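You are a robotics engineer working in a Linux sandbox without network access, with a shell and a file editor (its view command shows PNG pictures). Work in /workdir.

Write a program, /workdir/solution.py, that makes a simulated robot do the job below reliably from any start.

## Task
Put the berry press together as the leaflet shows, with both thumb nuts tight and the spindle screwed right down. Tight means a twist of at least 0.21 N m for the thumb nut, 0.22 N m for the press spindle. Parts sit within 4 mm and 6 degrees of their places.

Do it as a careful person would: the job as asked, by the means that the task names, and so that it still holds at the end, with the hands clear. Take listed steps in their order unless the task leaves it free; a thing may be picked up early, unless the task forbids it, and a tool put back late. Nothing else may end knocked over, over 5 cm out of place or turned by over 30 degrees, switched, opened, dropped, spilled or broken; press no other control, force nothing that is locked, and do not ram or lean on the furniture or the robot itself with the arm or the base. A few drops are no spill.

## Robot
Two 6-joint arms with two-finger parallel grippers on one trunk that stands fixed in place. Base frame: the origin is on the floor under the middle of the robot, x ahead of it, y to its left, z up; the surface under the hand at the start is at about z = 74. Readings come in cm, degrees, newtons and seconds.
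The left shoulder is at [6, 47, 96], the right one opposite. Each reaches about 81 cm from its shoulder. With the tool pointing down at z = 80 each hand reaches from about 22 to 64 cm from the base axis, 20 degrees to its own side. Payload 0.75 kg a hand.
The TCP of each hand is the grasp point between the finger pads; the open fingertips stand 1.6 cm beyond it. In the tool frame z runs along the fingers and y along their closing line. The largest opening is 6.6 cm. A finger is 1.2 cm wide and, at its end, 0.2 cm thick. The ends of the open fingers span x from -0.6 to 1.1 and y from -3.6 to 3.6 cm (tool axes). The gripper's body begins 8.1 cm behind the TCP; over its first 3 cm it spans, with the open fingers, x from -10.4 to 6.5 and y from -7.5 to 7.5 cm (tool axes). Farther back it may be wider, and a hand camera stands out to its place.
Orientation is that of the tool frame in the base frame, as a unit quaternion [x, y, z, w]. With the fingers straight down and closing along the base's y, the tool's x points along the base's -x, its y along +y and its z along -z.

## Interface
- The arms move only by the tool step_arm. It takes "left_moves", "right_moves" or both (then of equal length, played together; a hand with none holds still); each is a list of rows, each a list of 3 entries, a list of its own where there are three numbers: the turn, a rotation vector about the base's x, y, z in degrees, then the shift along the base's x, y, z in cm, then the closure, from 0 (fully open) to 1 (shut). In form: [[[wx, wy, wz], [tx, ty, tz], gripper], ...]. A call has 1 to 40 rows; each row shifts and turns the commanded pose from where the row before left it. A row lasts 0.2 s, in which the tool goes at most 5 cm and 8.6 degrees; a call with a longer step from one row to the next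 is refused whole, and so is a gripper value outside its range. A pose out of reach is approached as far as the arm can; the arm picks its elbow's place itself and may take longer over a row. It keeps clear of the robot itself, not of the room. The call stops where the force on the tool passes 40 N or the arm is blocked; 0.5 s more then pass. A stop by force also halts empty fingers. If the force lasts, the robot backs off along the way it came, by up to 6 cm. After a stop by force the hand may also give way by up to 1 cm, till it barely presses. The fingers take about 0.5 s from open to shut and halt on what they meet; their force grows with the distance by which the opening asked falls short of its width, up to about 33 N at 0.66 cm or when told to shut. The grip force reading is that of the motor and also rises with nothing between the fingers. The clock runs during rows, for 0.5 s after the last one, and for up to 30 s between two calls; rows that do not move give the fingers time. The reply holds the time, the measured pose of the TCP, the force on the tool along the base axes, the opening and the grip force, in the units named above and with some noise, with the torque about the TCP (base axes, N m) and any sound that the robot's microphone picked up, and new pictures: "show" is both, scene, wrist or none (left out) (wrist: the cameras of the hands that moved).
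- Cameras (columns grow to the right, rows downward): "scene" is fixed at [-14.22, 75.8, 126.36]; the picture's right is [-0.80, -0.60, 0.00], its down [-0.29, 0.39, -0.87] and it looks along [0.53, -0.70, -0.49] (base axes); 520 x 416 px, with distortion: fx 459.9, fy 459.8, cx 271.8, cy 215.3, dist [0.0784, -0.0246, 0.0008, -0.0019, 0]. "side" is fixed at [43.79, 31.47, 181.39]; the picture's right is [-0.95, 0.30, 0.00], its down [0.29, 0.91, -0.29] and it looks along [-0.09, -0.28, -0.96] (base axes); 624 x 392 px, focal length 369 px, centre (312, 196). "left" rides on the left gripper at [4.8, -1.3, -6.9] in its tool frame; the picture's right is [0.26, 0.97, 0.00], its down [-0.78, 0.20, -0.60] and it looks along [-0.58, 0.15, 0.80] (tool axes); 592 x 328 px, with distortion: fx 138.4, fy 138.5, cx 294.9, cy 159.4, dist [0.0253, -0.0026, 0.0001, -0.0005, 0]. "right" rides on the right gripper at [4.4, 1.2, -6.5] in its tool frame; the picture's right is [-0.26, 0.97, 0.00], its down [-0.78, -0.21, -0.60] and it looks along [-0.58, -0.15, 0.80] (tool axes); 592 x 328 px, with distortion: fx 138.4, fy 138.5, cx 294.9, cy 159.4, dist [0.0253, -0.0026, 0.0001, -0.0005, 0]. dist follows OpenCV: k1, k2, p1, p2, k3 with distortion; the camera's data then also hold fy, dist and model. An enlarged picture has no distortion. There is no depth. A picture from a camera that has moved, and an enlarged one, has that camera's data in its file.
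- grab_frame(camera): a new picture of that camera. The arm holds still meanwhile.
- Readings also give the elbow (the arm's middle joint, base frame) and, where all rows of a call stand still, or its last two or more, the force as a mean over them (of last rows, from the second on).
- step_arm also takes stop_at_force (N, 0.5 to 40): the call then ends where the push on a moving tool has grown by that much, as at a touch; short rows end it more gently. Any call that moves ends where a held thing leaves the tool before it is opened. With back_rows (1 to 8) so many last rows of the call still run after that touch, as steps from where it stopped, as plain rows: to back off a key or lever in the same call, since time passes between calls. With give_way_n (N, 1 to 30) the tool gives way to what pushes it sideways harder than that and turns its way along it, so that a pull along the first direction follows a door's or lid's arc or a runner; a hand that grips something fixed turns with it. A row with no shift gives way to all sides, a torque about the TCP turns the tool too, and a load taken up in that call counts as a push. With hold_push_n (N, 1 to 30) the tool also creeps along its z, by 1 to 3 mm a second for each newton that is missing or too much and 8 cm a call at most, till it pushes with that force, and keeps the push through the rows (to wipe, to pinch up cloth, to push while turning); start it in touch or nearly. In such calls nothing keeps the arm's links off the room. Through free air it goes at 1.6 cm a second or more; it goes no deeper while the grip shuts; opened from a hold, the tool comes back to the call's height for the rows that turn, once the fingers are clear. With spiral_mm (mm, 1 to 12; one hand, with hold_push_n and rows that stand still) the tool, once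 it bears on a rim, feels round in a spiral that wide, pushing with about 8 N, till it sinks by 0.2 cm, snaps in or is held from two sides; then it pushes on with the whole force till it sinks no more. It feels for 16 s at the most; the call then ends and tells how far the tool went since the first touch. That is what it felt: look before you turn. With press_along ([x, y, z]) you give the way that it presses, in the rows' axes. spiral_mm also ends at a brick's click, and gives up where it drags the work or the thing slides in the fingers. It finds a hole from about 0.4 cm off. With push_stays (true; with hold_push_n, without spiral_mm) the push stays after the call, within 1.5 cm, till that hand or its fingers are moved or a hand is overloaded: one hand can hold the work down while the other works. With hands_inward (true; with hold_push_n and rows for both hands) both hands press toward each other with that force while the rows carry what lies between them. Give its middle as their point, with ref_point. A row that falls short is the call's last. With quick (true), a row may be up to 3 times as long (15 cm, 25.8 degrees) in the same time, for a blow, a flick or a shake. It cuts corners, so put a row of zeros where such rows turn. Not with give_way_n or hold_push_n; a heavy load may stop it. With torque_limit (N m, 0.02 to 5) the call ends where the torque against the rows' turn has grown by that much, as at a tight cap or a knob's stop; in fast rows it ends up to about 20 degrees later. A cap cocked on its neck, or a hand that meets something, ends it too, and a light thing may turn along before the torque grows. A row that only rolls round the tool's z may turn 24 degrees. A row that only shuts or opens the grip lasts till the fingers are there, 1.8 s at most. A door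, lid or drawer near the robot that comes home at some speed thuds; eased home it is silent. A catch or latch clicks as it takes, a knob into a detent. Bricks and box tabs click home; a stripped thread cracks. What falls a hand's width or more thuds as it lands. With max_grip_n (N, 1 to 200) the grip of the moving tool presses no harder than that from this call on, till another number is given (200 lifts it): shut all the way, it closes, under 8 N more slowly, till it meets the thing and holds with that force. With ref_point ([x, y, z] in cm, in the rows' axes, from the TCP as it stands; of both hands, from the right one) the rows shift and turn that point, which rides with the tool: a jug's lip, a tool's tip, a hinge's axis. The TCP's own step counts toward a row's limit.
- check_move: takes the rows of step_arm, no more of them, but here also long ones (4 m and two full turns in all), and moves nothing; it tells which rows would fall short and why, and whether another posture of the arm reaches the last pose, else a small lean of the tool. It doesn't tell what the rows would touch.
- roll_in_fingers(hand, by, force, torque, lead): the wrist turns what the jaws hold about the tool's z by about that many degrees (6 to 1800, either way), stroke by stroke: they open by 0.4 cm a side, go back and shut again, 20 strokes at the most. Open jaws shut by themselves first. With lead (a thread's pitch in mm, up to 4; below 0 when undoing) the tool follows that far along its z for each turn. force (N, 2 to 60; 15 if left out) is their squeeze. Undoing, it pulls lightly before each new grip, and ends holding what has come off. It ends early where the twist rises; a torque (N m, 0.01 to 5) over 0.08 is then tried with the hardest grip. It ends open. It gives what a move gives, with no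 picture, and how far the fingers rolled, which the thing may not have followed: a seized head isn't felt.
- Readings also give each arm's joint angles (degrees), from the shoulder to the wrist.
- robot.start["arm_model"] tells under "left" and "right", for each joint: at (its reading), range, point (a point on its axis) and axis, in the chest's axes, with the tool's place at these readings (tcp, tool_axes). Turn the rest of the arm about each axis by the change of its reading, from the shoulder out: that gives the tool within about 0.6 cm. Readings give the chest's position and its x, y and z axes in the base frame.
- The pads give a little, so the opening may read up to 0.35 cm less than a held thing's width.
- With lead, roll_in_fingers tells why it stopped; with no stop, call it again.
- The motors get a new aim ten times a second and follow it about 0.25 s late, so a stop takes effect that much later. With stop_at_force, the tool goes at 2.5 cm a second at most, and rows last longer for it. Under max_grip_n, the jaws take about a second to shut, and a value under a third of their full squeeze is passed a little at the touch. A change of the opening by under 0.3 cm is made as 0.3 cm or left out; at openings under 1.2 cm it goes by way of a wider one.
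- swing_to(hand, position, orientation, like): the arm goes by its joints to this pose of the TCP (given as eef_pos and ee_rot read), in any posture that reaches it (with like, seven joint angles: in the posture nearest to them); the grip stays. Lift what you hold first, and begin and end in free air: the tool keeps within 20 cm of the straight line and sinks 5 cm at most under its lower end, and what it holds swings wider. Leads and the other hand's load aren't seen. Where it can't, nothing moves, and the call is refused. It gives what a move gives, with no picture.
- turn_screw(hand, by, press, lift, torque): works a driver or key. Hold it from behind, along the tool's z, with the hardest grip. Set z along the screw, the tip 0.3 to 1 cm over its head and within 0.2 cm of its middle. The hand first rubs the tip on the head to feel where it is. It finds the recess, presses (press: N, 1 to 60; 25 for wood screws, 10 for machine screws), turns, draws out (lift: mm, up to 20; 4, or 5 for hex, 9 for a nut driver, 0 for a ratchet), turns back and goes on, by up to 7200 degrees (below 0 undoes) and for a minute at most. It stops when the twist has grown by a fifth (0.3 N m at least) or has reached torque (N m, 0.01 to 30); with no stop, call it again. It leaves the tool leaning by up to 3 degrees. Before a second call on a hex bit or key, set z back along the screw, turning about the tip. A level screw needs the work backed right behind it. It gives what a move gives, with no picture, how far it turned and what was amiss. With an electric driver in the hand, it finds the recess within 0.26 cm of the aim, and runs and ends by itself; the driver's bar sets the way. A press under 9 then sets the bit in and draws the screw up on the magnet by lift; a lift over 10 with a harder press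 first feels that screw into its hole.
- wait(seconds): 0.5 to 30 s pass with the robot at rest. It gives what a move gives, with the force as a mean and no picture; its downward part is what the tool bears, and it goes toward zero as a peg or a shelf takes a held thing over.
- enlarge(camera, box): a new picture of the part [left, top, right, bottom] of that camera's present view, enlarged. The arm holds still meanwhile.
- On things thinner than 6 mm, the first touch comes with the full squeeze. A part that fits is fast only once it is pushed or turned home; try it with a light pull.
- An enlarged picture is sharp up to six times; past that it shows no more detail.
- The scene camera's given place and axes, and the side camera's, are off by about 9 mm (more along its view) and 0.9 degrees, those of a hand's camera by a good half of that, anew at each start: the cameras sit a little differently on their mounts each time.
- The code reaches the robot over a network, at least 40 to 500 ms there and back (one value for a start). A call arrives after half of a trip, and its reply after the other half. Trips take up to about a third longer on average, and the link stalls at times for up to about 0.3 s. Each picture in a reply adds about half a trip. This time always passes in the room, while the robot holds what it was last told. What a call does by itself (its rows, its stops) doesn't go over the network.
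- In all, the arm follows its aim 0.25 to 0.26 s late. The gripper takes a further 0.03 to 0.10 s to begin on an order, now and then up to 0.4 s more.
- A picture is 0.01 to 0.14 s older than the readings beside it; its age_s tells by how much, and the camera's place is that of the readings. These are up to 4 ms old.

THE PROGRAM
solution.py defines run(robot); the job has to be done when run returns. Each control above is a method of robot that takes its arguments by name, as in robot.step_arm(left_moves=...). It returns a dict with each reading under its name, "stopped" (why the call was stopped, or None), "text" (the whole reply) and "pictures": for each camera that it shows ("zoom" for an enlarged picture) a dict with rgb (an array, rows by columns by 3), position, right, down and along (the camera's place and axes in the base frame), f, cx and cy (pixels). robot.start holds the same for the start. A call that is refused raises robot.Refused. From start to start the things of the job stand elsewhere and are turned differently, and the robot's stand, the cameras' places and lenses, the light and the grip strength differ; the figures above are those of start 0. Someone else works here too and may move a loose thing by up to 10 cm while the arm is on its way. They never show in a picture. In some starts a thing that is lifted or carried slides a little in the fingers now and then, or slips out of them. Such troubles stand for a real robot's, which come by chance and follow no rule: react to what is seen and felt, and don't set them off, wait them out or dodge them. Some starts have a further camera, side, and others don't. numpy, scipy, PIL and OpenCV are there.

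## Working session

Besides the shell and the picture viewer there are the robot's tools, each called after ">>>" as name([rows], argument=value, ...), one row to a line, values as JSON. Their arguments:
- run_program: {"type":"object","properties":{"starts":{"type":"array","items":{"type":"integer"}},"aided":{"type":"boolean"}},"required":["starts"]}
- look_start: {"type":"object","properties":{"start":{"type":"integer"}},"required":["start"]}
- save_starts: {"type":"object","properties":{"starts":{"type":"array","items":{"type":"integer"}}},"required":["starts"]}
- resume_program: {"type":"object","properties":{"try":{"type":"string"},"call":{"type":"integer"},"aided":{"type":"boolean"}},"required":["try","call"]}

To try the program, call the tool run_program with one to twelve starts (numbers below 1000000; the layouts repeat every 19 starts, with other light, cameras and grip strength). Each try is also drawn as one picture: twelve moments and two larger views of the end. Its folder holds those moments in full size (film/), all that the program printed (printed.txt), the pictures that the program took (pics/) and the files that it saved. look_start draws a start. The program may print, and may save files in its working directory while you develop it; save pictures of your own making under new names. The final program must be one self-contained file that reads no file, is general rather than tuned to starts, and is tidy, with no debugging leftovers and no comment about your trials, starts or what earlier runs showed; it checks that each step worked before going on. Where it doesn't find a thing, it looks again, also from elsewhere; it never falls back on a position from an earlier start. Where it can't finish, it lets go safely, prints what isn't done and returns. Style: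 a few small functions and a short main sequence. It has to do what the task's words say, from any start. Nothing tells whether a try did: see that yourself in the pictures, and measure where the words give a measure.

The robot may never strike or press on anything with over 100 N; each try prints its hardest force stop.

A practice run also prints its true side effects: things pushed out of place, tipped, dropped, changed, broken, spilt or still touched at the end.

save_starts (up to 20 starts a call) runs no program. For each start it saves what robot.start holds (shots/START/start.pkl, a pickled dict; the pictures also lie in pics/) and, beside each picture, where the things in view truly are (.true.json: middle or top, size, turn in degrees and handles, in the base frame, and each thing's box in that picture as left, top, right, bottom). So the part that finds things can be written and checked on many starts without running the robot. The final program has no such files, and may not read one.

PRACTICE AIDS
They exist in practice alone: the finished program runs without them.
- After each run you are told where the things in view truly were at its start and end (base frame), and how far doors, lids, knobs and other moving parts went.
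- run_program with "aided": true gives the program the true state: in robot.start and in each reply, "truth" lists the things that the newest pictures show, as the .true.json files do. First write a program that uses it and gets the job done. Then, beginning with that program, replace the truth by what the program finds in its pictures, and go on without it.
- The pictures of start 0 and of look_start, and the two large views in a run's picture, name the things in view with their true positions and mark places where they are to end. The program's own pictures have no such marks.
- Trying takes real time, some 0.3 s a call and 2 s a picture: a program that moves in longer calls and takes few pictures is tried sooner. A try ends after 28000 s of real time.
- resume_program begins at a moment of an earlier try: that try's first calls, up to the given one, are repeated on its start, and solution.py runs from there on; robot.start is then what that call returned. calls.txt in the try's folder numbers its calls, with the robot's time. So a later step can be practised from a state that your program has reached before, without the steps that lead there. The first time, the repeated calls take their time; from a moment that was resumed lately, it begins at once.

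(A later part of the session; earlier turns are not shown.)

```bash
cd /workdir/dev; cat core.py world.py
```

```text
from collections import namedtuple

import cv2
import numpy as np
from scipy.spatial import cKDTree
from scipy.spatial.transform import Rotation


# ------------------------------------------------------------------ poses (4 x 4; cm and degrees)

def shift(x=0., y=0., z=0.):
    T = np.eye(4)
    T[:3, 3] = x, y, z
    return T


def motion(steps):
    """Poses from steps: a shift and a rotation vector."""
    steps = np.array(steps, float)
    T = np.tile(np.eye(4), steps.shape[:-1] + (1, 1))
    T[..., :3, :3] = Rotation.from_rotvec(steps[..., 3:], degrees=True).as_matrix()
    T[..., :3, 3] = steps[..., :3]
    return T


def turn(axis, angles):
    """Turns about the x (0), y (1) or z (2) axis."""
    c, s = np.cos(np.radians(angles)), np.sin(np.radians(angles))
    i, j = (axis + 1) % 3, (axis + 2) % 3
    T = np.tile(np.eye(4), np.shape(angles) + (1, 1))
    T[..., i, i], T[..., i, j], T[..., j, i], T[..., j, j] = c, -s, s, c
    return T


def rx(angles): return turn(0, angles)
def ry(angles): return turn(1, angles)
def rz(angles): return turn(2, angles)


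inv, norm = np.linalg.inv, np.linalg.norm
UP = np.array([0., 0., 1.])


def unit(v):
    return v / (norm(v, axis=-1, keepdims=True) + 1e-12)


def carry(T, points):
    return np.asarray(points, float) @ np.swapaxes(T[..., :3, :3], -1, -2) + (T[:3, 3] if T.ndim == 2 else T[..., None, :3, 3])


def gap(A, B):
    """The step (world axes) from pose A to pose B."""
    between = Rotation.from_matrix(B[..., :3, :3] @ np.swapaxes(A[..., :3, :3], -1, -2))
    return np.concatenate([B[..., :3, 3] - A[..., :3, 3], between.as_rotvec(degrees=True)], -1)


def nudge(T, steps):
    """Pose T after steps in world axes."""
    U = motion(steps) @ T
    U[..., :3, 3] = T[..., :3, 3] + np.asarray(steps)[..., :3]
    return U


def lean(T):
    """Angle between a pose's z and the vertical."""
    return np.degrees(np.arccos(np.clip(T[..., 2, 2], -1, 1)))


def grid(*axes):
    return np.stack(np.meshgrid(*axes, indexing='ij'), -1).reshape(-1, len(axes))


def span(half, step):
    n = int(np.ceil(half / step - 1e-9))
    return np.arange(-n, n + 1) * step


def spread(shifts, turns, frame=shift()):
    """Covariance of a step with these deviations along and about a frame's axes."""
    change = gap(shift(), frame @ motion(np.eye(6) / 100) @ inv(frame)).T * 100
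    return change * np.r_[np.ones(3) * shifts, np.ones(3) * turns] ** 2 @ change.T


# ------------------------------------------------------------------ shapes

COLOUR = dict(  # of a side, of a top
    oak=((180, 130, 80), (225, 185, 130)), beech=((190, 155, 110), (230, 200, 150)), board=((110, 85, 65), (135, 100, 82)), table=((88, 112, 94),) * 2,
    blue=((45, 60, 75), (90, 112, 138)), steel=((65, 68, 70), (215, 215, 215)), brass=((160, 125, 35), (230, 195, 80)),
    dark=((40, 40, 42),) * 2, hole=((40, 28, 20),) * 2, rod=((100, 88, 80),) * 2, bright=((205, 205, 208),) * 2,
    shade=((50, 58, 68),) * 2)


class Solid:
    """A convex body spanned over a stack of rings of points."""

    def __init__(self, stuff, rings, smooth=False):
        rings = np.asarray(rings, float)
        self.stuff, self.points = stuff, rings.reshape(-1, 3)
        self.centre = self.points.mean(0)
        self.radius = norm(self.points - self.centre, axis=1).max()
        after = np.roll(rings, -1, 1)
        sides = np.cross(after[1:] - rings[:-1], rings[1:] - after[:-1])
        caps = np.cross(rings[[0, -1]], after[[0, -1]]).sum(1)
        normals = unit(np.vstack([sides.reshape(-1, 3), caps]))
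        on = np.vstack([rings[:-1].reshape(-1, 3), rings[[0, -1], 0]])
        self.normals = normals * np.sign(((on - self.centre) * normals).sum(1))[:, None]
        self.offsets = (self.normals * on).sum(1)
        m, n = rings.shape[:2]
        face = np.arange((m - 1) * n).reshape(m - 1, n)
        below, above = np.vstack([np.full(n, face.size), face]), np.vstack([face, np.full(n, face.size + 1)])
        self.a = np.vstack([self.points, rings[:-1].reshape(-1, 3)])
        self.b = np.vstack([after.reshape(-1, 3), rings[1:].reshape(-1, 3)])
        self.faces = np.c_[np.r_[below.ravel(), face.ravel()], np.r_[above.ravel(), np.roll(face, 1, 1).ravel()]]
        self.crease = np.r_[np.ones(m * n, bool), np.full(face.size, not smooth)]


def block(stuff, levels, at=shift()):
    """levels: (half x, half y, z) from the bottom up."""
    return Solid(stuff, carry(at, [[(x, y, z), (-x, y, z), (-x, -y, z), (x, -y, z)] for x, y, z in levels]))


def box(stuff, xs, ys, zs):
    return block(stuff, [(np.ptp(xs) / 2, np.ptp(ys) / 2, z) for z in zs], shift(np.mean(xs), np.mean(ys)))


def lathe(stuff, levels, at=shift(), n=24):
    """levels: (radius, z) from the bottom up."""
    a, k = np.arange(n) * 2 * np.pi / n, 2 / (1 + np.cos(np.pi / n))
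    return Solid(stuff, carry(at, [np.c_[k * r * np.cos(a), k * r * np.sin(a), np.full(n, z)] for r, z in levels]), True)


def ring(stuff, profile, n=8):
    """A ring of n straight walls with this cross-section (distance from the axis, z)."""
    t = np.tan(np.pi / n)
    return [Solid(stuff, carry(rz(360 * k / n), [[(r, s * t * r, z) for r, z in profile] for s in (-1, 1)])) for k in range(n)]


class Model:
    """Solids that move together, with their edges (from a to b) and a cloud of points along these."""

    def __init__(self, solids):
        self.solids = solids
        self.a, self.b, self.crease = (np.concatenate([getattr(s, k) for s in solids]) for k in ('a', 'b', 'crease'))
        self.normals = np.concatenate([s.normals[s.faces] for s in solids])
        self.centres, self.radii = np.array([s.centre for s in solids]), np.array([s.radius for s in solids])
        dense = np.vstack([np.linspace(a, b, int(norm(b - a) / 0.4) + 2) for a, b in zip(self.a, self.b)])
        self.cloud = dense[np.unique(np.round(dense / 0.5), axis=0, return_index=True)[1]]
        self.low, self.high = self.a.min(0), self.a.max(0)
        self.middle, self.corners = (self.low + self.high) / 2, grid(*np.c_[self.low, self.high])


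def cast(scene, eye, rays):
    """Depth, colour, index in the scene (a list of model and pose) and gloss of what each ray from the eye meets first."""
    depth, colour, which, glossy = np.full(len(rays), 1e3), np.zeros((len(rays), 3)), np.full(len(rays), -1), np.zeros(len(rays), bool)
    for index, (model, T) in enumerate(scene):
        origin, ways = carry(inv(T), eye), rays @ T[:3, :3]
        to = model.centres - origin
        near = (to * to).sum(1) - (ways @ to.T) ** 2 < model.radii ** 2
        for k in np.flatnonzero(near.any(0)):
            solid, i = model.solids[k], np.flatnonzero(near[:, k])
            slope = ways[i] @ solid.normals.T
            t = (solid.offsets - solid.normals @ origin) / np.where(slope == 0, 1e-9, slope)
            entries = np.where(slope < 0, t, -1e9)
            entry = entries.max(1)
            hit = (entry < np.where(slope >= 0, t, 1e9).min(1)) & (entry > 0) & (entry < depth[i] - 1e-4)
            lit = np.clip(solid.normals[entries[hit].argmax(1)] @ T[2, :3], 0, 1) ** 4
            i = i[hit]
            depth[i], which[i], colour[i], glossy[i] = entry[hit], index, np.c_[1 - lit, lit] @ COLOUR[solid.stuff], solid.stuff == 'brass'
    return depth, colour, which, glossy


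# ------------------------------------------------------------------ edges in pictures

Edges = namedtuple('Edges', 'thing point along step')


class View:
    """A picture without distortion. `read` is the camera's pose as given, `pose` as believed."""

    def __init__(self, picture):
        self.f = np.array([picture['f'], picture.get('fy', picture['f'])])
        self.c = np.array([picture['cx'], picture['cy']]) - 0.5
        rgb = np.ascontiguousarray(picture['rgb'])
        self.size, valid = np.array(rgb.shape[1::-1]), np.ones(rgb.shape[:2], np.uint8)
        if picture.get('dist') is not None:
            K = np.array([[self.f[0], 0, self.c[0]], [0, self.f[1], self.c[1]], [0, 0, 1]])
            maps = cv2.initUndistortRectifyMap(K, np.array(picture['dist'], float), None, K, tuple(self.size), cv2.CV_32FC1)
            rgb = cv2.remap(rgb, *maps, cv2.INTER_CUBIC, borderMode=cv2.BORDER_REPLICATE)
            valid = cv2.remap(valid, *maps, cv2.INTER_NEAREST)
        self.valid = cv2.erode(np.pad(valid, 1), np.ones((7, 7)))
        self.rgb, self.maps = cv2.GaussianBlur(rgb.astype(np.float32), (0, 0), 0.8), {}
        self.read = shift(*picture['position'])
        self.read[:3, :3] = Rotation.from_matrix(np.c_[picture['right'], picture['down'], picture['along']]).as_matrix()
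        self.pose = self.read

    def project(self, points):
        p = carry(inv(self.pose), points)
        return p[..., :2] / np.maximum(p[..., 2:], 0.05) * self.f + self.c

    def rays(self, pixels):
        return unit(np.c_[(pixels - self.c) / self.f, np.ones(len(pixels))]) @ self.pose[:3, :3].T

    def inside(self, pixels):
        u, v = np.clip(pixels + 1.5, 0, self.size + 1).astype(int).T
        return self.valid[v, u] > 0

    def colours(self, pixels):
        return cv2.remap(self.rgb, pixels.astype(np.float32), None, cv2.INTER_LINEAR, borderMode=cv2.BORDER_REPLICATE)

    def frame(self, points, most):
        """The box to enlarge, by `most` times at the most, so that it holds these points."""
        pixels = np.clip(self.project(points), 0, self.size)
        half = self.size / 2 * np.clip(((np.ptp(pixels, axis=0) + 16) / self.size).max(), 1 / most, 1)
        middle = np.clip((pixels.min(0) + pixels.max(0)) / 2, half, self.size - half)
        return np.round(np.r_[middle - half, middle + half]).astype(int).tolist()

    def across(self, point, along):
        """The normals of edges in the picture."""
        return unit(self.project(point + 0.01 * along) - self.project(point))[:, ::-1] * [1, -1]

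    def outline(self, scene, wanted, spacing=4):
        """Points on the visible edges of the wanted things, with the step of colour to be expected at each.

        The picture supplies the brightness of what is glossy, and the colour of what lies far behind an edge."""
        eye, found = self.pose[:3, 3], []
        for index in wanted:
            model, T = scene[index]
            front = np.einsum('efk,ek->ef', model.normals, carry(inv(T), eye) - model.a) > 0
            edge = np.where(model.crease, front.any(1), front[:, 0] != front[:, 1])
            a, b = carry(T, model.a[edge]), carry(T, model.b[edge])
            depth = np.maximum(((a + b) / 2 - eye) @ self.pose[:3, 2], 4)
            length = np.minimum(norm(self.project(a) - self.project(b), axis=1), 2 * norm(a - b, axis=1) * self.f[0] / depth)
            total = np.r_[0, np.cumsum(length)]
            marks = np.arange(spacing / 2, total[-1], spacing)
            k = np.searchsorted(total, marks) - 1
            found.append((np.full(len(k), index), a[k] + ((marks - total[k]) / length[k])[:, None] * (b - a)[k], unit(b - a)[k]))
        thing, point, along = (np.concatenate(x) for x in zip(*found))
        keep = self.inside(self.project(point)) & ((point - eye) @ self.pose[:3, 2] > 3.5)
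        thing, point, along = thing[keep], point[keep], along[keep]
        pixel, across = self.project(point), self.across(point, along)
        beside = np.vstack([self.rays(pixel + s * across) for s in (-0.05, 0.05, -1.2, 1.2)])
        depth, colour, which, glossy = (x.reshape(4, len(point), *x.shape[1:]) for x in cast(scene, eye, beside))
        distance = norm(point - eye, axis=1)
        aside = np.array([[-1], [1], [-1], [1]]) * np.where(glossy, 1 + 0.15 * self.f[0] / distance, 6)
        seen = self.colours(pixel + aside[..., None] * across) if len(point) else colour
        colour[glossy] *= np.clip(seen[glossy, :1] / colour[glossy, :1], 0.3, 1.3)
        colour = np.where(((which <= 0) & (depth > distance + 12))[..., None], seen, colour)
        step = colour[1] - colour[0]
        keep = (np.abs(depth[:2].min(0) - distance) < 0.15) & (norm(step, axis=1) > 18)
        keep &= norm(step - colour[3] + colour[2], axis=1) < 0.6 * norm(step, axis=1)
        return Edges(thing[keep], point[keep], along[keep], step[keep])

    def match(self, edges, reach):
        """For each edge point: the normal, how many pixels along it the picture has that edge, and a weight."""
        across = self.across(edges.point, edges.along)
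        comb = grid(np.arange(-reach - 2, reach + 3), [-1.3, 0, 1.3])
        pixels = self.project(edges.point)[:, None] + comb @ np.stack([across, across[:, ::-1] * [1, -1]], 1)
        colour = self.colours(pixels).reshape(len(across), -1, 3, 3).mean(2)
        change = np.einsum('ntc,nc->nt', colour[:, 2:] - colour[:, :-2], unit(edges.step))
        strength = 2 * change / (colour[:, 2:] + colour[:, :-2] + 60).mean(2)
        worth = np.minimum(strength[:, 1:-1], 0.5) * (change[:, 1:-1] >= change[:, :-2]) * (change[:, 1:-1] > change[:, 2:])
        t = np.arange(-reach, reach + 1)
        i, k = np.arange(len(across)), (worth * np.exp(-(t / reach) ** 2)).argmax(1)
        before, peak, after = change[i, k], change[i, k + 1], change[i, k + 2]
        miss = t[k] + np.clip(0.5 * (before - after) / np.minimum(before - 2 * peak + after, -1e-6), -0.5, 0.5)
        return across, miss, np.clip((worth[i, k] - 0.05) / 0.2, 0, 1)

    def pull(self, point, across, frame):
        """Pixels that edge points move along their normals per step in a frame's axes."""
        p = carry(inv(self.pose), point)
        g = across * self.f / p[:, 2:]
        way = np.c_[g, -(g * p[:, :2]).sum(1) / p[:, 2]] @ self.pose[:3, :3].T @ frame[:3, :3]
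        return np.c_[way, np.radians(np.cross(carry(inv(frame), point), way))]

    def edge_map(self, tint, sector, scale):
        """A shrunken map of how strong a step of this tint and direction is near each pixel."""
        if (tint, scale) not in self.maps:
            small = cv2.resize(self.rgb, None, fx=scale, fy=scale, interpolation=cv2.INTER_AREA)
            tinted, level = small @ unit(np.array(tint, np.float32)), 4 * small.mean(2) + 120
            self.maps[tint, scale] = [cv2.Sobel(tinted, -1, *d) / level for d in ((1, 0), (0, 1))]
        if (tint, sector, scale) not in self.maps:
            (gx, gy), c, s = self.maps[tint, scale], float(np.cos(sector * np.pi / 8)), float(np.sin(sector * np.pi / 8))
            strength = np.clip((gx * c + gy * s - 1.2 * np.abs(gy * c - gx * s)) * 1000, 0, 255).astype(np.uint8)
            self.maps[tint, sector, scale] = np.pad(cv2.GaussianBlur(cv2.dilate(strength, np.ones((3, 3))), (3, 3), 0.7), 1)
        return self.maps[tint, sector, scale]

    def rate(self, edges, moves, slack):
        """How well the edges lie on the picture's, to within `slack` pixels, after each of the moves."""
        if not len(edges.point):
            return np.zeros(len(moves))
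        across, scale = self.across(edges.point, edges.along), min(1., 2. / slack)
        sectors = np.round(np.arctan2(across[:, 1], across[:, 0]) * 8 / np.pi) % 16
        tints = np.round(edges.step / np.abs(edges.step).max(1, keepdims=True))
        keys, key_of = np.unique(np.c_[tints, sectors].astype(int), axis=0, return_inverse=True)
        maps = np.array([self.edge_map(tuple(key[:3]), key[3], scale) for key in keys])
        K = np.diag([*self.f * scale, 1])
        K[:2, 2] = (self.c + 0.5) * scale + 1
        cameras = (K @ (inv(self.pose) @ moves)[:, :3]).astype(np.float32)
        points, scores = np.c_[edges.point, np.ones(len(across))].T.astype(np.float32), []
        for chunk in np.array_split(cameras, 1 + len(moves) * len(across) // 200000):
            p = chunk @ points
            u, v = (np.clip(p[:, i] / np.maximum(p[:, 2], 0.1), 0, maps.shape[2 - i] - 1).astype(np.int32) for i in (0, 1))
            scores.append(maps[key_of.ravel(), v, u].mean(1) / 255)
        return np.concatenate(scores)
from core import *


# ------------------------------------------------------------------ the press
# The world's frame has its origin on the board, where the middle of the press's base belongs.

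BOARD_X, BOARD_Y, TABLE_Z = (-19, 11), (-39, 39), -1.2
RACK = [shift(-7.5 + 7 * i, 17 + 5.5 * j) @ rz(-90) for j in range(4) for i in range(2)]
POST_STANDS = [shift(7.5, 20), shift(7.5, 28)]
HOLDER = shift(5, -33)
RODS = [shift(y=8.6), shift(y=-8.6)]
ROD_TOP, BEAM_TOP = 16.4, 15


def base_solids():
    """The tray with its pockets, the rods on their blocks and the spout."""
    solids = [lathe('shade', [(7.09, 0.3), (7.09, 2.02)], n=32), lathe('blue', [(3.63, 1.9), (3.63, 2.03)])]
    solids += ring('blue', [(6.87, 0.3), (7.19, 0.3), (7.19, 2.51), (6.87, 2.51)], 32)
    solids += ring('steel', [(5.25, 2), (5.76, 2), (5.76, 3.81), (5.37, 3.81), (5.25, 3.56)])
    solids += ring('steel', [(3.33, 2), (3.75, 2), (3.75, 3.56), (3.63, 3.81), (3.33, 3.81)])
    c, s = np.cos(np.pi / 8), np.sin(np.pi / 8)
    wedge = [[(w / s, 0, z), (5.4, (w - 5.4 * s) / c, z), (5.4, (5.4 * s - w) / c, z)] for w, z in ((1.29, 2), (1.29, 3.56), (1.41, 3.81))]
    solids += [Solid('steel', carry(rz(22.5 + 45 * k), wedge)) for k in range(8)]
    for rod in RODS:
        solids += [block('blue', [(2.14, 1.78, 0), (2.14, 1.78, 1.95)], rod), lathe('rod', [(0.39, 1.95), (0.39, 15.05)], rod, 16),
                   lathe('bright', [(0.39, 15.05), (0.39, 16.15), (0.3, ROD_TOP)], rod, 16)]
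    return solids + [box('blue', (-9.97, -7.1), (-1.11, 1.11), (1.13, 2.07))]


def rack_solids():
    """The staves' racks and the spindle's holder."""
    return [lathe('oak', [(1.7, 0), (1.7, 3.2)], HOLDER), lathe('hole', [(0.7, 3.1), (0.7, 3.205)], HOLDER),
            *(block('oak', [(1.3, 1.85, 0), (1.3, 1.85, 1.38)], slot) for slot in RACK),
            *(block('hole', [(0.75, 1.3, 1.3), (0.75, 1.3, 1.385)], slot) for slot in RACK)]


STANDS = Model(rack_solids())
BOARD = Model([box('board', BOARD_X, BOARD_Y, (TABLE_Z, 0))])
TABLE = Model([box('table', (-150, 150), (-200, 200), (-3, TABLE_Z))])
GROUND = [(TABLE, shift()), (BOARD, shift()), (STANDS, shift())]


def floor_at(points):
    """Height of the board or the table under these points."""
    x, y = points[..., 0], points[..., 1]
    return np.where((x > BOARD_X[0]) & (x < BOARD_X[1]) & (np.abs(y) < BOARD_Y[1]), 0, TABLE_Z)


# ------------------------------------------------------------------ the gripper (tool axes)

PAD_X, TIP_Z, WIDEST = 0.3, 1.65, 6.6
BODY = [((-1.8, 2.3), (-7.5, 7.5), (-10.7, -8.1)), ((-2.9, 3.5), (-5, 5), (-10.7, -9.7)),  # rail and its plate,
        ((2.5, 6.3), (-2.6, 2.6), (-10.8, -6.6)), ((-10.4, 0), (-2.4, 2.4), (-15.5, -8.8)),  # the two cameras,
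        ((-3, 3), (-3, 3), (-24, -10))]                                                    # the wrist
BODY_MODEL = Model([box('dark', *limits) for limits in BODY])
LIMB = Model([box('dark', (-5, 5), (-4, 4), (-5, 33))])


def finger(side):
    """Its end, and the rest."""
    rings = [[(x, side * y, z) for x, y in ((x0, inner), (x1, inner), (x1, outer), (x0, outer))] for x0, x1, inner, outer, z in
             ((-0.2, 0.81, 0, 0.115, TIP_Z), (-1.98, 1.9, 0.49, 2.28, -3.52), (-2.6, 3.2, 0.6, 2.9, -5), (-2.4, 3, 0.6, 2.9, -8.1))]
    return Model([Solid('dark', rings[:2])]), Model([Solid('dark', rings[1:3]), Solid('dark', rings[2:])])


FINGERS = [(finger(side)[piece], side) for piece in (0, 1) for side in (1, -1)]


def gripper_room(points, opening):
    """About how far points (tool axes) are from the gripper; its body counts as 5 mm larger."""
    x, y, z = points[..., 0], np.abs(points[..., 1]), points[..., 2]
    back, out = np.minimum(TIP_Z - z, 6.5), y - opening / 2
    room = np.maximum(np.maximum(np.abs(z + 3.2) - 4.85, np.abs(x - PAD_X) - 0.6 - 0.2 * back - 0.02 * back ** 2), np.maximum(-out, out - 0.2 - 0.38 * back))
    for (x0, x1), (_, y1), (z0, z1) in BODY:
        room = np.minimum(room, np.maximum(np.maximum(np.maximum(x0 - x, x - x1), np.maximum(z0 - z, z - z1)), y - y1) - 0.5)
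    return room


def open_room(points):
    """How far points are from the board, the table and the leaflet that leans behind them."""
    return np.minimum(points[..., 2] - floor_at(points), 13.5 + 0.55 * points[..., 2] - points[..., 0])


def tool_room(tools, openings, cloud):
    """The least distance from the gripper to its surroundings, for each tool pose."""
    openings = np.broadcast_to(openings, len(tools))
    tips = grid([-0.3, 0.9], [-0.5, 0.5], [TIP_Z]) * np.c_[np.ones(len(tools)), openings + 0.4, np.ones(len(tools))][:, None]
    room = np.minimum(open_room(carry(tools, tips)).min(1), open_room(carry(tools, BODY_MODEL.a[:, :3])).min(1) - 0.3)
    for i, (tool, opening) in enumerate(zip(tools, openings)):
        if room[i] > 0:
            points = (cloud - tool[:3, 3]) @ tool[:3, :3]
            near = points[(points[:, 2] < 3) & (np.abs(points[:, 1]) < 9)]
            room[i] = gripper_room(near, opening).min(initial=room[i])
    return room


# ------------------------------------------------------------------ the parts


class Spot:
    """Where a part is let go (on the base or in the world), how far it slides down to get there, and how little that is liked.

    turns: the ways in which it may be turned there, if these are more than its look-alikes."""

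    def __init__(self, place, rise=0., cost=0., on=None, turns=None):
        self.place, self.rise, self.cost, self.on, self.turns = place, rise, cost, on, turns

    @property
    def pose(self):
        return self.on.pose @ self.place if self.on else self.place


PLAY = 0.9  # the fingers open this much wider than what they take


class Kind:
    """A sort of part: its shape, how often it repeats in a turn, how it rests on a flat, and its grasps.

    rests: (turn, cost of putting it down so; None: never). holds: (frame whose y is the closing line, width, its distance past the TCP, cost)."""

    def __init__(self, name, weight, solids, repeats, rests, holds):
        self.name, self.weight, self.model, self.round = name, weight, Model(solids), repeats > 2
        inner = [(s.centre + 0.75 * (point - s.centre), s.stuff) for s in solids if s.stuff != 'hole' for point in Model([s]).cloud]
        self.samples, stuffs = map(np.array, zip(*(inner[int(k)] for k in np.linspace(0, len(inner) - 1, 60))))
        self.stuffs, self.stuff_of = np.unique(stuffs, return_inverse=True)
        self.turns = rz(np.arange(repeats) * 360 / repeats)
        self.rests = [self.grounded(T) for T, _ in rests]
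        self.parks = [(self.grounded(T), cost) for T, cost in rests if cost is not None]
        tilts = ry(np.arange(0, 360, 7.5))
        grasps = np.concatenate([frame @ tilts @ shift(-PAD_X, 0, -depth) for frame, _, depth, _ in holds])
        widths, costs = (np.repeat([hold[k] for hold in holds], len(tilts)) for k in (1, 3))
        free = gripper_room(carry(inv(grasps), self.model.cloud), widths[:, None] + 0.3).min(1) > 0.1
        self.grasps, self.widths, self.costs = grasps[free], widths[free], costs[free]

    def grounded(self, T):
        return shift(z=-carry(T, self.model.a)[:, 2].min()) @ T

    def nearest(self, pose, to):
        """Of the poses that look the same as `pose`, the one that is turned most like `to`."""
        if not self.round:
            alike = pose @ self.turns
            return alike[np.einsum('nij,ij->n', alike[:, :3, :3], to[:3, :3]).argmax()]
        R = pose[:3, :3].T @ to[:3, :3]
        return pose @ rz(np.degrees(np.arctan2(R[1, 0] - R[0, 1], R[0, 0] + R[1, 1])))


def bore(radius, height, at=shift()):
    return lathe('hole', [(radius, -0.005), (radius, height + 0.005)], at, 16)


STAVE = Kind('stave', 0.2, [block('oak', [(0.7, 1.25, 0), (0.7, 1.25, 6.38)]), block('oak', [(0.38, 1.25, 6.38), (0.38, 1.25, 7.65), (0.13, 1.05, 8.2)])],
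             2, [(shift(), 2), (rx(90), None), (ry(90), None)],
             [(shift(z=5.6) @ rz(90), 1.4, 0.8, 0), (shift(z=7.2) @ rz(90), 0.76, 1.0, 0.5), (shift(z=5.6), 2.5, 0.8, 0.3), (shift(z=7.0), 2.5, 1.0, 0.6)])
HOOP = Kind('hoop', 0.5, ring('steel', [(4.94, 0), (5.47, 0), (5.47, 1.6), (4.94, 1.6)]) + [box('steel', (s * 5.4, s * 8.07), (-0.68, 0.68), (0, 1.6)) for s in (-1, 1)],
            2, [(shift(), 0)], [(shift(x, 0, 0.95), 1.36, 1.05, 0) for x in (-6.7, 6.7)])
RAM = Kind('ram', 0.6, [lathe('beech', [(2.85, 0), (3.19, 0.34), (3.19, 1.4)], n=32), lathe('beech', [(1.2, 1.4), (1.2, 9.5)])],
           24, [(shift(), 0), (ry(102), None)], [(shift(z=8.2), 2.4, 0.7, 0), (shift(z=6), 2.4, 0.7, 0.3)])
POST = Kind('post', 0.3, [lathe('oak', [(1.2, 0), (1.2, 11)]), bore(0.44, 11)],
            24, [(shift(), 0), (ry(90), None)], [(shift(z=z), 2.4, 0.4, cost) for z, cost in ((9.5, 0.3), (7.5, 0), (5.5, 0.1))])
BEAM = Kind('beam', 4.6, [box('blue', (-1.6, 1.6), (-10.2, 10.2), (0, 2)), bore(0.65, 2)] + [bore(0.47, 2, rod) for rod in RODS],
            2, [(shift(), 0), (ry(90), None)],
            [(shift(0, y, 1.1) @ rz(90), 3.2, 0.9, (y / 2.5) ** 2) for y in span(4, 2)] + [(shift(x, 0, 1) @ rx(90), 2, 0.9, 0) for x in (-0.7, 0.7)])
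NUT = Kind('nut', 0.2, [lathe('brass', [(0.78, 0), (0.78, 0.5)]), lathe('brass', [(1.42, 0.5), (1.42, 1.6)]), bore(0.4, 1.6)],
           24, [(shift(), 0), (ry(90), 3), (ry(180), None)], [(shift(z=1.05), 2.84, 1.0, 0)])
SPINDLE = Kind('spindle', 0.5, [block('beech', [(3, 0.55, 5.2), (3.2, 0.75, 5.4), (3.2, 0.75, 6.8), (3, 0.55, 7)]), lathe('bright', [(1.1, 3.05), (1.1, 5.2)]),
                           lathe('bright', [(0.3, 0), (0.59, 0.68), (0.59, 3.05)], n=16)],
               2, [(rx(90), 1)], [(shift(z=6.1), 1.5, 0.8, 0), (shift(z=3.6) @ rz(90), 2.2, 0.9, 0.3)])

BASE = Kind('base', 0, base_solids(), 1, [], [(shift(), 0, 0, 0)])

SEATS = {  # on the base, in the leaflet's order: poses, and how far the part slides down
    STAVE: ([rz(45 * k) @ shift(4.5, 0, 2) for k in range(8)], 1.8),
    HOOP: ([shift(z=8.38)], 1.8),
    RAM: ([shift(z=2)], 8.2),
    POST: ([rod @ shift(z=2) for rod in RODS], ROD_TOP - 2),
    BEAM: ([shift(z=BEAM_TOP - 2)], ROD_TOP - BEAM_TOP + 2),
    NUT: ([rod @ shift(z=ROD_TOP - 0.6) for rod in RODS], 0.6),
    SPINDLE: ([shift(z=BEAM_TOP - 1.2)], 1.2)}
ANY_WAY = rz(np.arange(0, 360, 15))
SOCKETS = {STAVE: [Spot(slot, 1.4) for slot in RACK], SPINDLE: [Spot(HOLDER @ shift(z=0.15), 3.05, turns=ANY_WAY)]}


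class Part:
    """doubt: the covariance of a step in the part's own axes. stray: the step by which a running fit has moved it.

    seat: its spot in the press, once it is there."""

    def __init__(self, kind, pose, doubt):
        self.kind, self.pose, self.doubt, self.stray, self.seat = kind, pose, 0, np.zeros(6), None
        self.loosen(doubt)

    def loosen(self, doubt):
        told = np.r_[np.ones(5), not self.kind.round]
        self.doubt = (self.doubt + doubt) * np.outer(told, told)

    @property
    def middle(self):
        return carry(self.pose, self.kind.model.middle)

    @property
    def corners(self):
        return carry(self.pose, self.kind.model.corners)

    def depth_in(self, spots):
        """How far the part reaches into one of these spots."""
        feet = [(self.pose[:3, 3] - spot.pose[:3, 3], spot.rise) for spot in spots if lean(self.pose) < 25]
        return max([0] + [rise - z for (x, y, z), rise in feet if np.hypot(x, y) < 1.2])
```

```bash
cd /workdir/dev; cat arm.py plan.py
```

```text
from world import *


# ------------------------------------------------------------------ one arm
# Joints: waist, shoulder (from upright), elbow (from straight), forearm roll, wrist pitch, wrist roll.

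STIFFNESS = 2.3                                            # of shoulder and elbow, N m per degree
STICTION = np.array([0.13, 0.95, 0.42, 0.1, 0.12, 0.1])  # how far a joint's aim must lead it before it moves
DRAG = np.array([0, -0.33, -0.03, 0, 0, 0])                # the lead in the middle of that band


def ease(s):
    s = np.clip(s, 0, 1)
    return s * s * (3 - 2 * s)


class Hand:
    """An arm with its gripper and camera, in the world's frame.

    errors: true less read, as learnt from the pictures: six joints, the shoulder's place, a step of the camera's mount."""

    def __init__(self, robot, side, base):
        self.robot, self.side, self.base = robot, side, base
        model = robot.start['arm_model'][side]
        points = np.array(model['point'] + [model['tcp']])[[1, 3, 5, 7]]
        self.shoulder, self.lengths = points[0] + robot.start['chest position'], norm(np.diff(points, axis=0), axis=1)
        self.first_doubt = np.diag(np.square([1.5, 1.5, 2, 4, 3, 4, 1.2, 1.2, 0.6, 0, 0, 0, 0, 0, 0]))
        self.errors, self.doubt = np.zeros(15), self.first_doubt + np.diag(np.square([0] * 9 + [0.35, 0.35, 0.6, 0.4, 0.4, 0.4]))
        self.stray, self.closure, self.load, self.hold = np.zeros(15), 0., None, None
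        self.read = self.aim = self.solve(self.read_pose(robot.start))
        self.drift = 10
        self.note(robot.start)
        self.mount = inv(self.read_pose(robot.start)) @ View(robot.start['pictures'][side]).read
        self.lens = View(robot.start['pictures'][side])

    # -- kinematics in the robot's base frame, and in the world's

    def chain(self, q):
        upper, fore, hand = self.lengths
        waist, shoulder, elbow, roll, pitch, twist = np.moveaxis(q, -1, 0)
        return shift(*self.shoulder) @ rz(waist) @ ry(shoulder) @ shift(z=upper) @ ry(elbow) @ shift(z=fore) @ rz(roll) @ ry(pitch) @ shift(z=hand) @ rz(twist)

    def solve(self, T):
        upper, fore, hand = self.lengths
        x, y, z = np.moveaxis(T[..., :3, 3] - hand * T[..., :3, 2] - self.shoulder, -1, 0)
        elbow = np.arccos(np.clip((x * x + y * y + z * z - upper ** 2 - fore ** 2) / (2 * upper * fore), -1, 1))
        shoulder = np.arctan2(np.hypot(x, y), z) - np.arctan2(fore * np.sin(elbow), upper + fore * np.cos(elbow))
        R = ry(-np.degrees(shoulder + elbow)) @ rz(-np.degrees(np.arctan2(y, x))) @ T
        return np.degrees(np.stack([np.arctan2(y, x), shoulder, elbow, np.arctan2(R[..., 1, 2], R[..., 0, 2]),
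                                    np.arccos(np.clip(R[..., 2, 2], -1, 1)), np.arctan2(R[..., 2, 1], -R[..., 2, 0])], -1))

    def tool_at(self, read, errors=None):
        errors = self.errors if errors is None else errors
        return self.base @ shift(*errors[6:9]) @ self.chain(read + errors[:6])

    def camera_at(self, read, errors=None):
        errors = self.errors if errors is None else errors
        return self.tool_at(read, errors) @ self.mount @ motion(errors[9:])

    def joints_for(self, tools):
        """The readings at which the tool truly has these poses."""
        return self.solve(inv(self.base @ shift(*self.errors[6:9])) @ tools) - self.errors[:6]

    def slopes(self, pose_at):
        """Steps of the tool or the camera, in its own axes, per unit of each error."""
        moved = np.array([pose_at(self.read, self.errors + 0.01 * e) for e in np.eye(15)])
        return gap(shift(), inv(pose_at(self.read)) @ moved).T / 0.01

    @property
    def pose(self):
        return self.tool_at(self.read)

    def strain(self, tools):
        """How awkward these tool poses are for the arm; infinite where it can't hold them well."""
        _, shoulder, elbow, roll, pitch, twist = np.moveaxis(self.joints_for(tools), -1, 0)
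        cost = (np.maximum(48 - elbow, 0) / 16) ** 2 + ((180 - lean(tools)) / 40) ** 2 + (roll / 60) ** 2 + (20 / pitch) ** 2 + (twist / 150) ** 4
        fine = (elbow > 26) & (elbow < 135) & (shoulder < 77) & (np.abs(roll) < 150) & (pitch > 16) & (pitch < 118) & (np.abs(twist) < 165)
        return np.where(fine & (lean(tools) > 95), cost, np.inf)

    # -- readings

    def read_pose(self, reply):
        T = shift(*reply[self.side + '_eef_pos'])
        T[:3, :3] = Rotation.from_quat(reply[self.side + '_ee_rot']).as_matrix()
        return T

    def moved_to(self, read):
        travel = np.abs(read - self.read).max()
        self.doubt = self.doubt + np.diag(np.square([0.1] * 6 + [0.06] * 3 + [0] * 6)) * (0.05 + travel / 30)
        self.read, self.drift = read, self.drift + (travel / 10) ** 2
        self.carry_load()

    def carry_load(self):
        if self.load:
            self.load.pose = self.pose @ self.hold

    def note(self, reply, free=True):
        """Takes a reply in. In free air the force tells how far shoulder and elbow lag, and so where the motors aim."""
        self.moved_to(self.solve(self.read_pose(reply)))
        self.opening, self.torque = reply[self.side + '_finger_gap'], np.array(reply[self.side + '_ft_torque'])
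        self.force = np.array(reply.get(self.side + '_mean force', reply[self.side + '_contact_force']))
        wrists = self.chain(self.read + np.vstack([np.zeros(6), np.eye(6) / 100])) @ [0, 0, -self.lengths[2], 1]
        weight = self.load.kind.weight if self.load else 0
        self.lead = (wrists[0] - wrists[1:])[:, :3] @ (self.force + weight * UP) * np.degrees(1) / STIFFNESS * [0, 1, 1, 0, 0, 0]
        if free:
            self.drift = (self.drift + 0.05) / (self.drift + 1.05)
            self.aim = self.aim + self.drift * (self.read + self.lead - self.aim)

    # -- moving

    def leads(self, path):
        """How far the aims have to lead on this way through joint readings."""
        reach = norm(carry(self.chain(path[-1]), [0, 0, -10])[:2] - self.shoulder[:2])
        slip, leads = np.zeros(6), []
        for step in np.diff(path, axis=0, prepend=[self.read]):
            slip = np.clip(slip + step / 0.12, -1, 1)
            leads.append((DRAG + slip * STICTION) * [1, reach / 55, 1, 1, 1, 1])
        return np.array(leads)

    def rows_to(self, aims):
        poses = self.chain(np.vstack([self.aim, aims]))
        steps, self.aim = gap(poses[:-1], poses[1:]), aims[-1]
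        parts = np.ceil(np.maximum(norm(steps[:, :3], axis=1) / 4.9, norm(steps[:, 3:], axis=1) / 8.5) + 1e-6).astype(int)
        return [[list(step[3:]), list(step[:3]), self.closure] for step in np.repeat(steps / parts[:, None], parts, axis=0)]

    def send(self, rows, free, **options):
        for first in range(0, len(rows), 40):
            reply = self.robot.step_arm(**{self.side + '_moves': rows[first:first + 40]}, **options)
            self.note(reply, free and first + 40 >= len(rows))
            if reply['stopped']:
                self.aim, self.drift = self.read + self.lead, 10
                return reply['stopped']

    def follow(self, path, free=True, **options):
        """Runs through joint readings, a row each; tells why it was stopped, if it was."""
        return self.send(self.rows_to(path + self.leads(path)) + [[[0, 0, 0], [0, 0, 0], self.closure]] * 2, free, **options)

    def line(self, *goals, pace=1.5):
        """Joint readings along straight ways from pose to pose, at about `pace` cm a row."""
        poses = [self.pose]
        for goal in goals:
            step = gap(poses[-1], goal)
            rows = int(np.ceil(max(norm(step[:3]) / pace, norm(step[3:]) / 4) + 1e-6))
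            poses += list(nudge(poses[-1], ease(np.arange(1, rows + 1) / rows)[:, None] * step))
        return self.joints_for(np.array(poses[1:]))

    def move(self, goal, within=0.3, pace=1.5):
        """Goes straight to a pose through free air; tries again while it is farther off than that."""
        for _ in range(3):
            if self.follow(self.line(goal, pace=pace)):
                return False
            if norm(gap(self.pose, goal)[:3] * [1, 1, 0.6]) < within:
                return True
        return norm(gap(self.pose, goal)[:3]) < 0.5 + within

    def open_to(self, opening, at=None, **options):
        """Moves the fingers, with the joints at rest in the middle of their friction."""
        rows = self.rows_to((self.read if at is None else self.joints_for(at)) + self.leads(self.read[None]))
        self.closure = float(np.clip(1 - opening / WIDEST, 0, 1))
        self.send(rows + [[[0, 0, 0], [0, 0, 0], self.closure]], False, **options)

    def picture(self, points=None):
        """What the hand's camera sees; enlarged to these points, if any are given."""
        if points is None:
            view = View(self.robot.grab_frame(camera=self.side)['pictures'][self.side])
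        else:
            self.lens.pose = self.camera_at(self.read)
            view = View(self.robot.enlarge(camera=self.side, box=self.lens.frame(points, 5))['pictures']['zoom'])
        self.moved_to(self.solve(view.read @ inv(self.mount)))
        view.source, view.joints, view.opening, view.pose = self, self.read, self.opening, self.camera_at(self.read)
        return view

    def limbs(self):
        """The arm's bulk, as models with their poses."""
        q = self.read + self.errors[:6]
        upper = self.base @ shift(*self.shoulder + self.errors[6:9]) @ rz(q[0]) @ ry(q[1])
        return [(LIMB, upper), (LIMB, upper @ shift(z=self.lengths[0]) @ ry(q[2])), (BODY_MODEL, self.pose)]


class Eye:
    """The fixed camera."""

    def __init__(self, robot, base):
        self.robot, self.lens = robot, View(robot.start['pictures']['scene'])
        self.pose, self.doubt, self.stray = base @ self.lens.read, spread(1.2, 1.2), np.zeros(6)

    def picture(self, points):
        self.lens.pose = self.pose
        view = View(self.robot.enlarge(camera='scene', box=self.lens.frame(points, 6))['pictures']['zoom'])
        view.source, view.pose = self, self.pose
        return view
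from arm import *


# ------------------------------------------------------------------ planning

RNG = np.random.default_rng(0)
Hop = namedtuple('Hop', 'part hand grasp width depth spot turn')
Hop.__doc__ = """One pick and place: the tool's pose in the part's axes, how deep the part sits now, and how the part is turned on the spot where it is let go."""


def way_out(tools):
    """The way on which open fingers leave what lies between them: as nearly up as their closing line allows."""
    closing = tools[..., :3, 1]
    return unit(UP - closing * closing[..., 2:])


def backed(tools, distance):
    result = tools.copy()
    result[..., :3, 3] += way_out(tools) * np.asarray(distance)[..., None]
    return result


def hover_height(kind, pose, tools):
    """How far the fingers have to back off to be clear of the part."""
    tips = tools[..., :3, 3] + TIP_Z * tools[..., :3, 2]
    return np.clip(carry(pose, kind.model.cloud)[:, 2].max() - tips[..., 2] + 1.5, 3, 8)


def levelled(kind, pose):
    """A round part's pose, spun so that its y is level."""
    side = np.cross(UP, pose[:3, 2])
    if not kind.round or norm(side) < 0.03:
        return pose
    x, y, _ = side @ pose[:3, :3]
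    return pose @ rz(np.degrees(np.arctan2(-x, y)))


def in_sight(hand, tools, points):
    """The share of these points that the hand's camera has in the band between its fingers and the picture's top."""
    x, y, z = np.moveaxis(carry(inv(tools), points) - hand.mount[:3, 3], -1, 0)
    return ((x > -0.45 * z) & (x < 0.24 * z) & (np.abs(y) < 1.5 * z)).mean(-1)


def grasp_costs(hand, kind, spot, cloud):
    """For every grasp of a part on this spot: its cost, and how the part is best turned for it."""
    pose, rise, turns = spot.pose, spot.rise, kind.turns if spot.turns is None else spot.turns
    tools = pose @ turns @ kind.grasps[:, None]
    costs = hand.strain(tools) + (np.abs(tools[..., 2, 1]) / 0.5) ** 2
    some = np.nonzero(costs < 14)
    tools, opening = tools[some], kind.widths[some[0]] + PLAY
    stages = [tools, backed(tools, 1.2), backed(tools, hover_height(kind, pose, tools)), shift(z=rise / 2 + 0.7) @ tools, shift(z=rise + 1.5) @ tools]
    cost = np.max([costs[some]] + [hand.strain(stage) for stage in (stages[2], stages[4])], axis=0)
    if spot.on:
        cost += 2 * np.maximum(1 - in_sight(hand, stages[4], carry(spot.on.pose, BASE.samples)) / 0.35, 0) ** 2
    cloud = cloud[norm(cloud - pose[:3, 3], axis=1) < 26 + rise]
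    room = np.where(cost < 16, 2., 0)
    for k, stage in enumerate(stages):
        free = room > 0.1
        room[free] = np.minimum(room[free], tool_room(stage[free], opening[free], cloud))
    costs = np.full(costs.shape, np.inf)
    costs[some] = np.where(room > 0.1, cost + (0.3 / np.maximum(room, 0.1)) ** 2, np.inf)
    return costs.min(1), turns[costs.argmin(1)]


def free_places(kind, rest, cloud, cost):
    """Spots on the board, clear of all else, for a part that is put down like this."""
    around, spots = cKDTree(cloud[cloud[:, 2] > 0.3]), []
    places = sorted(grid(np.arange(-16, 9, 2), np.arange(-34, 35, 2)), key=lambda p: np.hypot(p[0] + 14, p[1]))
    for yaw in [0] if kind.round and rest[2, 2] > 0.99 else range(0, 180 if rest[2, 2] > 0.99 else 360, 30):
        chosen = []
        for x, y in places:
            if len(chosen) < 4 and all(np.hypot(x - u, y - v) > 8 for u, v in chosen):
                pose = shift(x, y) @ rz(yaw) @ rest
                points = carry(pose, kind.model.cloud[::3])
                if floor_at(points * 1.03).min() == 0 and around.query(points, distance_upper_bound=2.5)[0].min() > 2.5:
                    chosen.append((x, y))
                    spots.append(Spot(pose, cost=cost))
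    return spots


def parking(kind, cloud):
    """Spots where a part can be put down, to be taken again otherwise or by the other hand."""
    spots = [spot for spot in SOCKETS.get(kind, []) if norm(cloud - carry(spot.pose, [0, 0, 5.5]), axis=1).min() > 1.6]
    for rest, cost in kind.parks:
        spots += free_places(kind, rest, cloud, cost)
    return spots


def urgency(hands, kind, seat, seats, cloud):
    """How much harder a seat gets to fill once the others are filled."""
    filled = np.vstack([cloud] + [carry(other.pose, kind.model.cloud) for other in seats if other is not seat])
    now, late = (min(min(grasp_costs(hand, kind, seat, around)[0] + kind.costs) for hand in hands) for around in (cloud, filled))
    return min(min(late, 30) - min(now, 30), 10)


def plan(bench, parts, goals, whim=0):
    """The first hop of the cheapest chain of hops that brings one of the parts to one of the goals, or None.

    whim: how much chance is added to the costs, so that a second try goes another way."""
    def add(spot, cloud):
        spots.append(spot)
        tables.append([grasp_costs(hand, kind, spot, cloud) for hand in bench.hands])

    kind, spots, tables = parts[0].kind, [], []
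    cloud = bench.cloud(*parts) if len(parts) == 1 else bench.cloud()
    for part in parts:
        add(Spot(levelled(kind, part.pose), part.depth_in(SOCKETS.get(kind, []) + goals), np.inf), bench.cloud(part))
    ends = [np.inf] * len(parts) + [50 - 5 * urgency(bench.hands, kind, goal, goals, cloud) if goal.on and len(goals) > 1 else 50 for goal in goals]
    for batch in (lambda: goals), (lambda: parking(kind, cloud)):
        for spot in batch():
            add(spot, cloud)
        costs = np.array([[table[0] for table in pair] for pair in tables])
        costs += whim * RNG.random(costs.shape)
        hops = costs[:, None] + costs + kind.costs + np.array([spot.cost + 4 for spot in spots])[:, None, None]
        cheapest, onward = hops.min((2, 3)), np.r_[ends, np.full(len(spots) - len(ends), np.inf)]
        for _ in range(2):
            onward[len(ends):] = (cheapest + onward).min(1)[len(ends):]
        totals = cheapest[:len(parts)] + onward
        if totals.min() < min(ends) + 10:
            break
    if np.isfinite(totals.min()):
        source, to = np.unravel_index(totals.argmin(), totals.shape)
        h, g = np.unravel_index(hops[source, to].argmin(), hops.shape[2:])
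        part, taken, put = parts[source], tables[source][h][1][g], tables[to][h][1][g]
        grasp = inv(part.pose) @ spots[source].pose @ taken @ kind.grasps[g]
        return Hop(part, bench.hands[h], grasp, kind.widths[g], spots[source].rise, spots[to], put @ kind.grasps[g] @ inv(grasp))


def route(hand, goal, cloud):
    """Joint readings for a way through free air to these, raised as far as is needed to pass over things."""
    def path(rise, rows):
        s = np.arange(1, rows + 1)[:, None] / rows
        wait = 0.12 if rise else 0
        return hand.read + (goal - hand.read) * ease((s - wait) / (1 - 2 * wait)) + ease(np.minimum(s, 1 - s) / 0.3) * rise * np.array([0, -1, 0, 0, 0.4, 0])

    def room(tools):
        free = tool_room(tools, max(hand.opening, WIDEST * (1 - hand.closure)), cloud)
        if hand.load:
            points = carry(tools @ hand.hold, hand.load.kind.model.cloud[::2])
            free = np.minimum(free, np.minimum(tree.query(points, distance_upper_bound=3)[0], open_room(points)).min(1))
        return free

    tree, ends = cKDTree(cloud), hand.tool_at(np.array([hand.read, goal]))
    tried = []
    for rise in (0, 3, 6, 10, 15, 22):
        tools = hand.tool_at(path(rise, 40))
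        from_ends = norm(tools[:, None, :3, 3] - ends[:, :3, 3], axis=2)
        lack = (np.minimum(1.5, (np.minimum(room(ends), 1.5) - 0.3 + 0.2 * from_ends).min(1)) - room(tools)).max()
        steps = gap(tools[:-1], tools[1:])
        tried.append((lack, rise, 1 + int(40 * max(norm(steps[:, :3], axis=1).max() / 4, norm(steps[:, 3:], axis=1).max() / 8))))
        if lack < 0:
            break
    _, rise, rows = min(tried)
    return path(rise, max(rows, 3))


def viewpoint(hand, target, distance, cloud, slant=0):
    """Joint readings at which the hand's camera has the target in clear view, about `slant` degrees from above."""
    way, tilt, roll, extra = grid(np.arange(0, 360, 15), np.arange(0, 76, 7.5), np.arange(0, 360, 30), [0, 4, 8, 14]).T
    tools = shift(*target) @ rz(way) @ ry(180 - tilt) @ rz(roll) @ motion(np.outer(distance + extra, [0, 0, -1, 0, 0, 0])) @ ry(8) @ shift(*-hand.mount[:3, 3])
    costs = hand.strain(tools) + ((tilt - slant) / 20) ** 2 + extra / 4 + (norm(hand.joints_for(tools) - hand.read, axis=1) / 120) ** 2
    order = np.argsort(costs)[:min(300, np.isfinite(costs).sum())]
    free = order[tool_room(tools[order], WIDEST, cloud) > 3]
    return hand.joints_for(tools[free[0]]) if len(free) else None
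```

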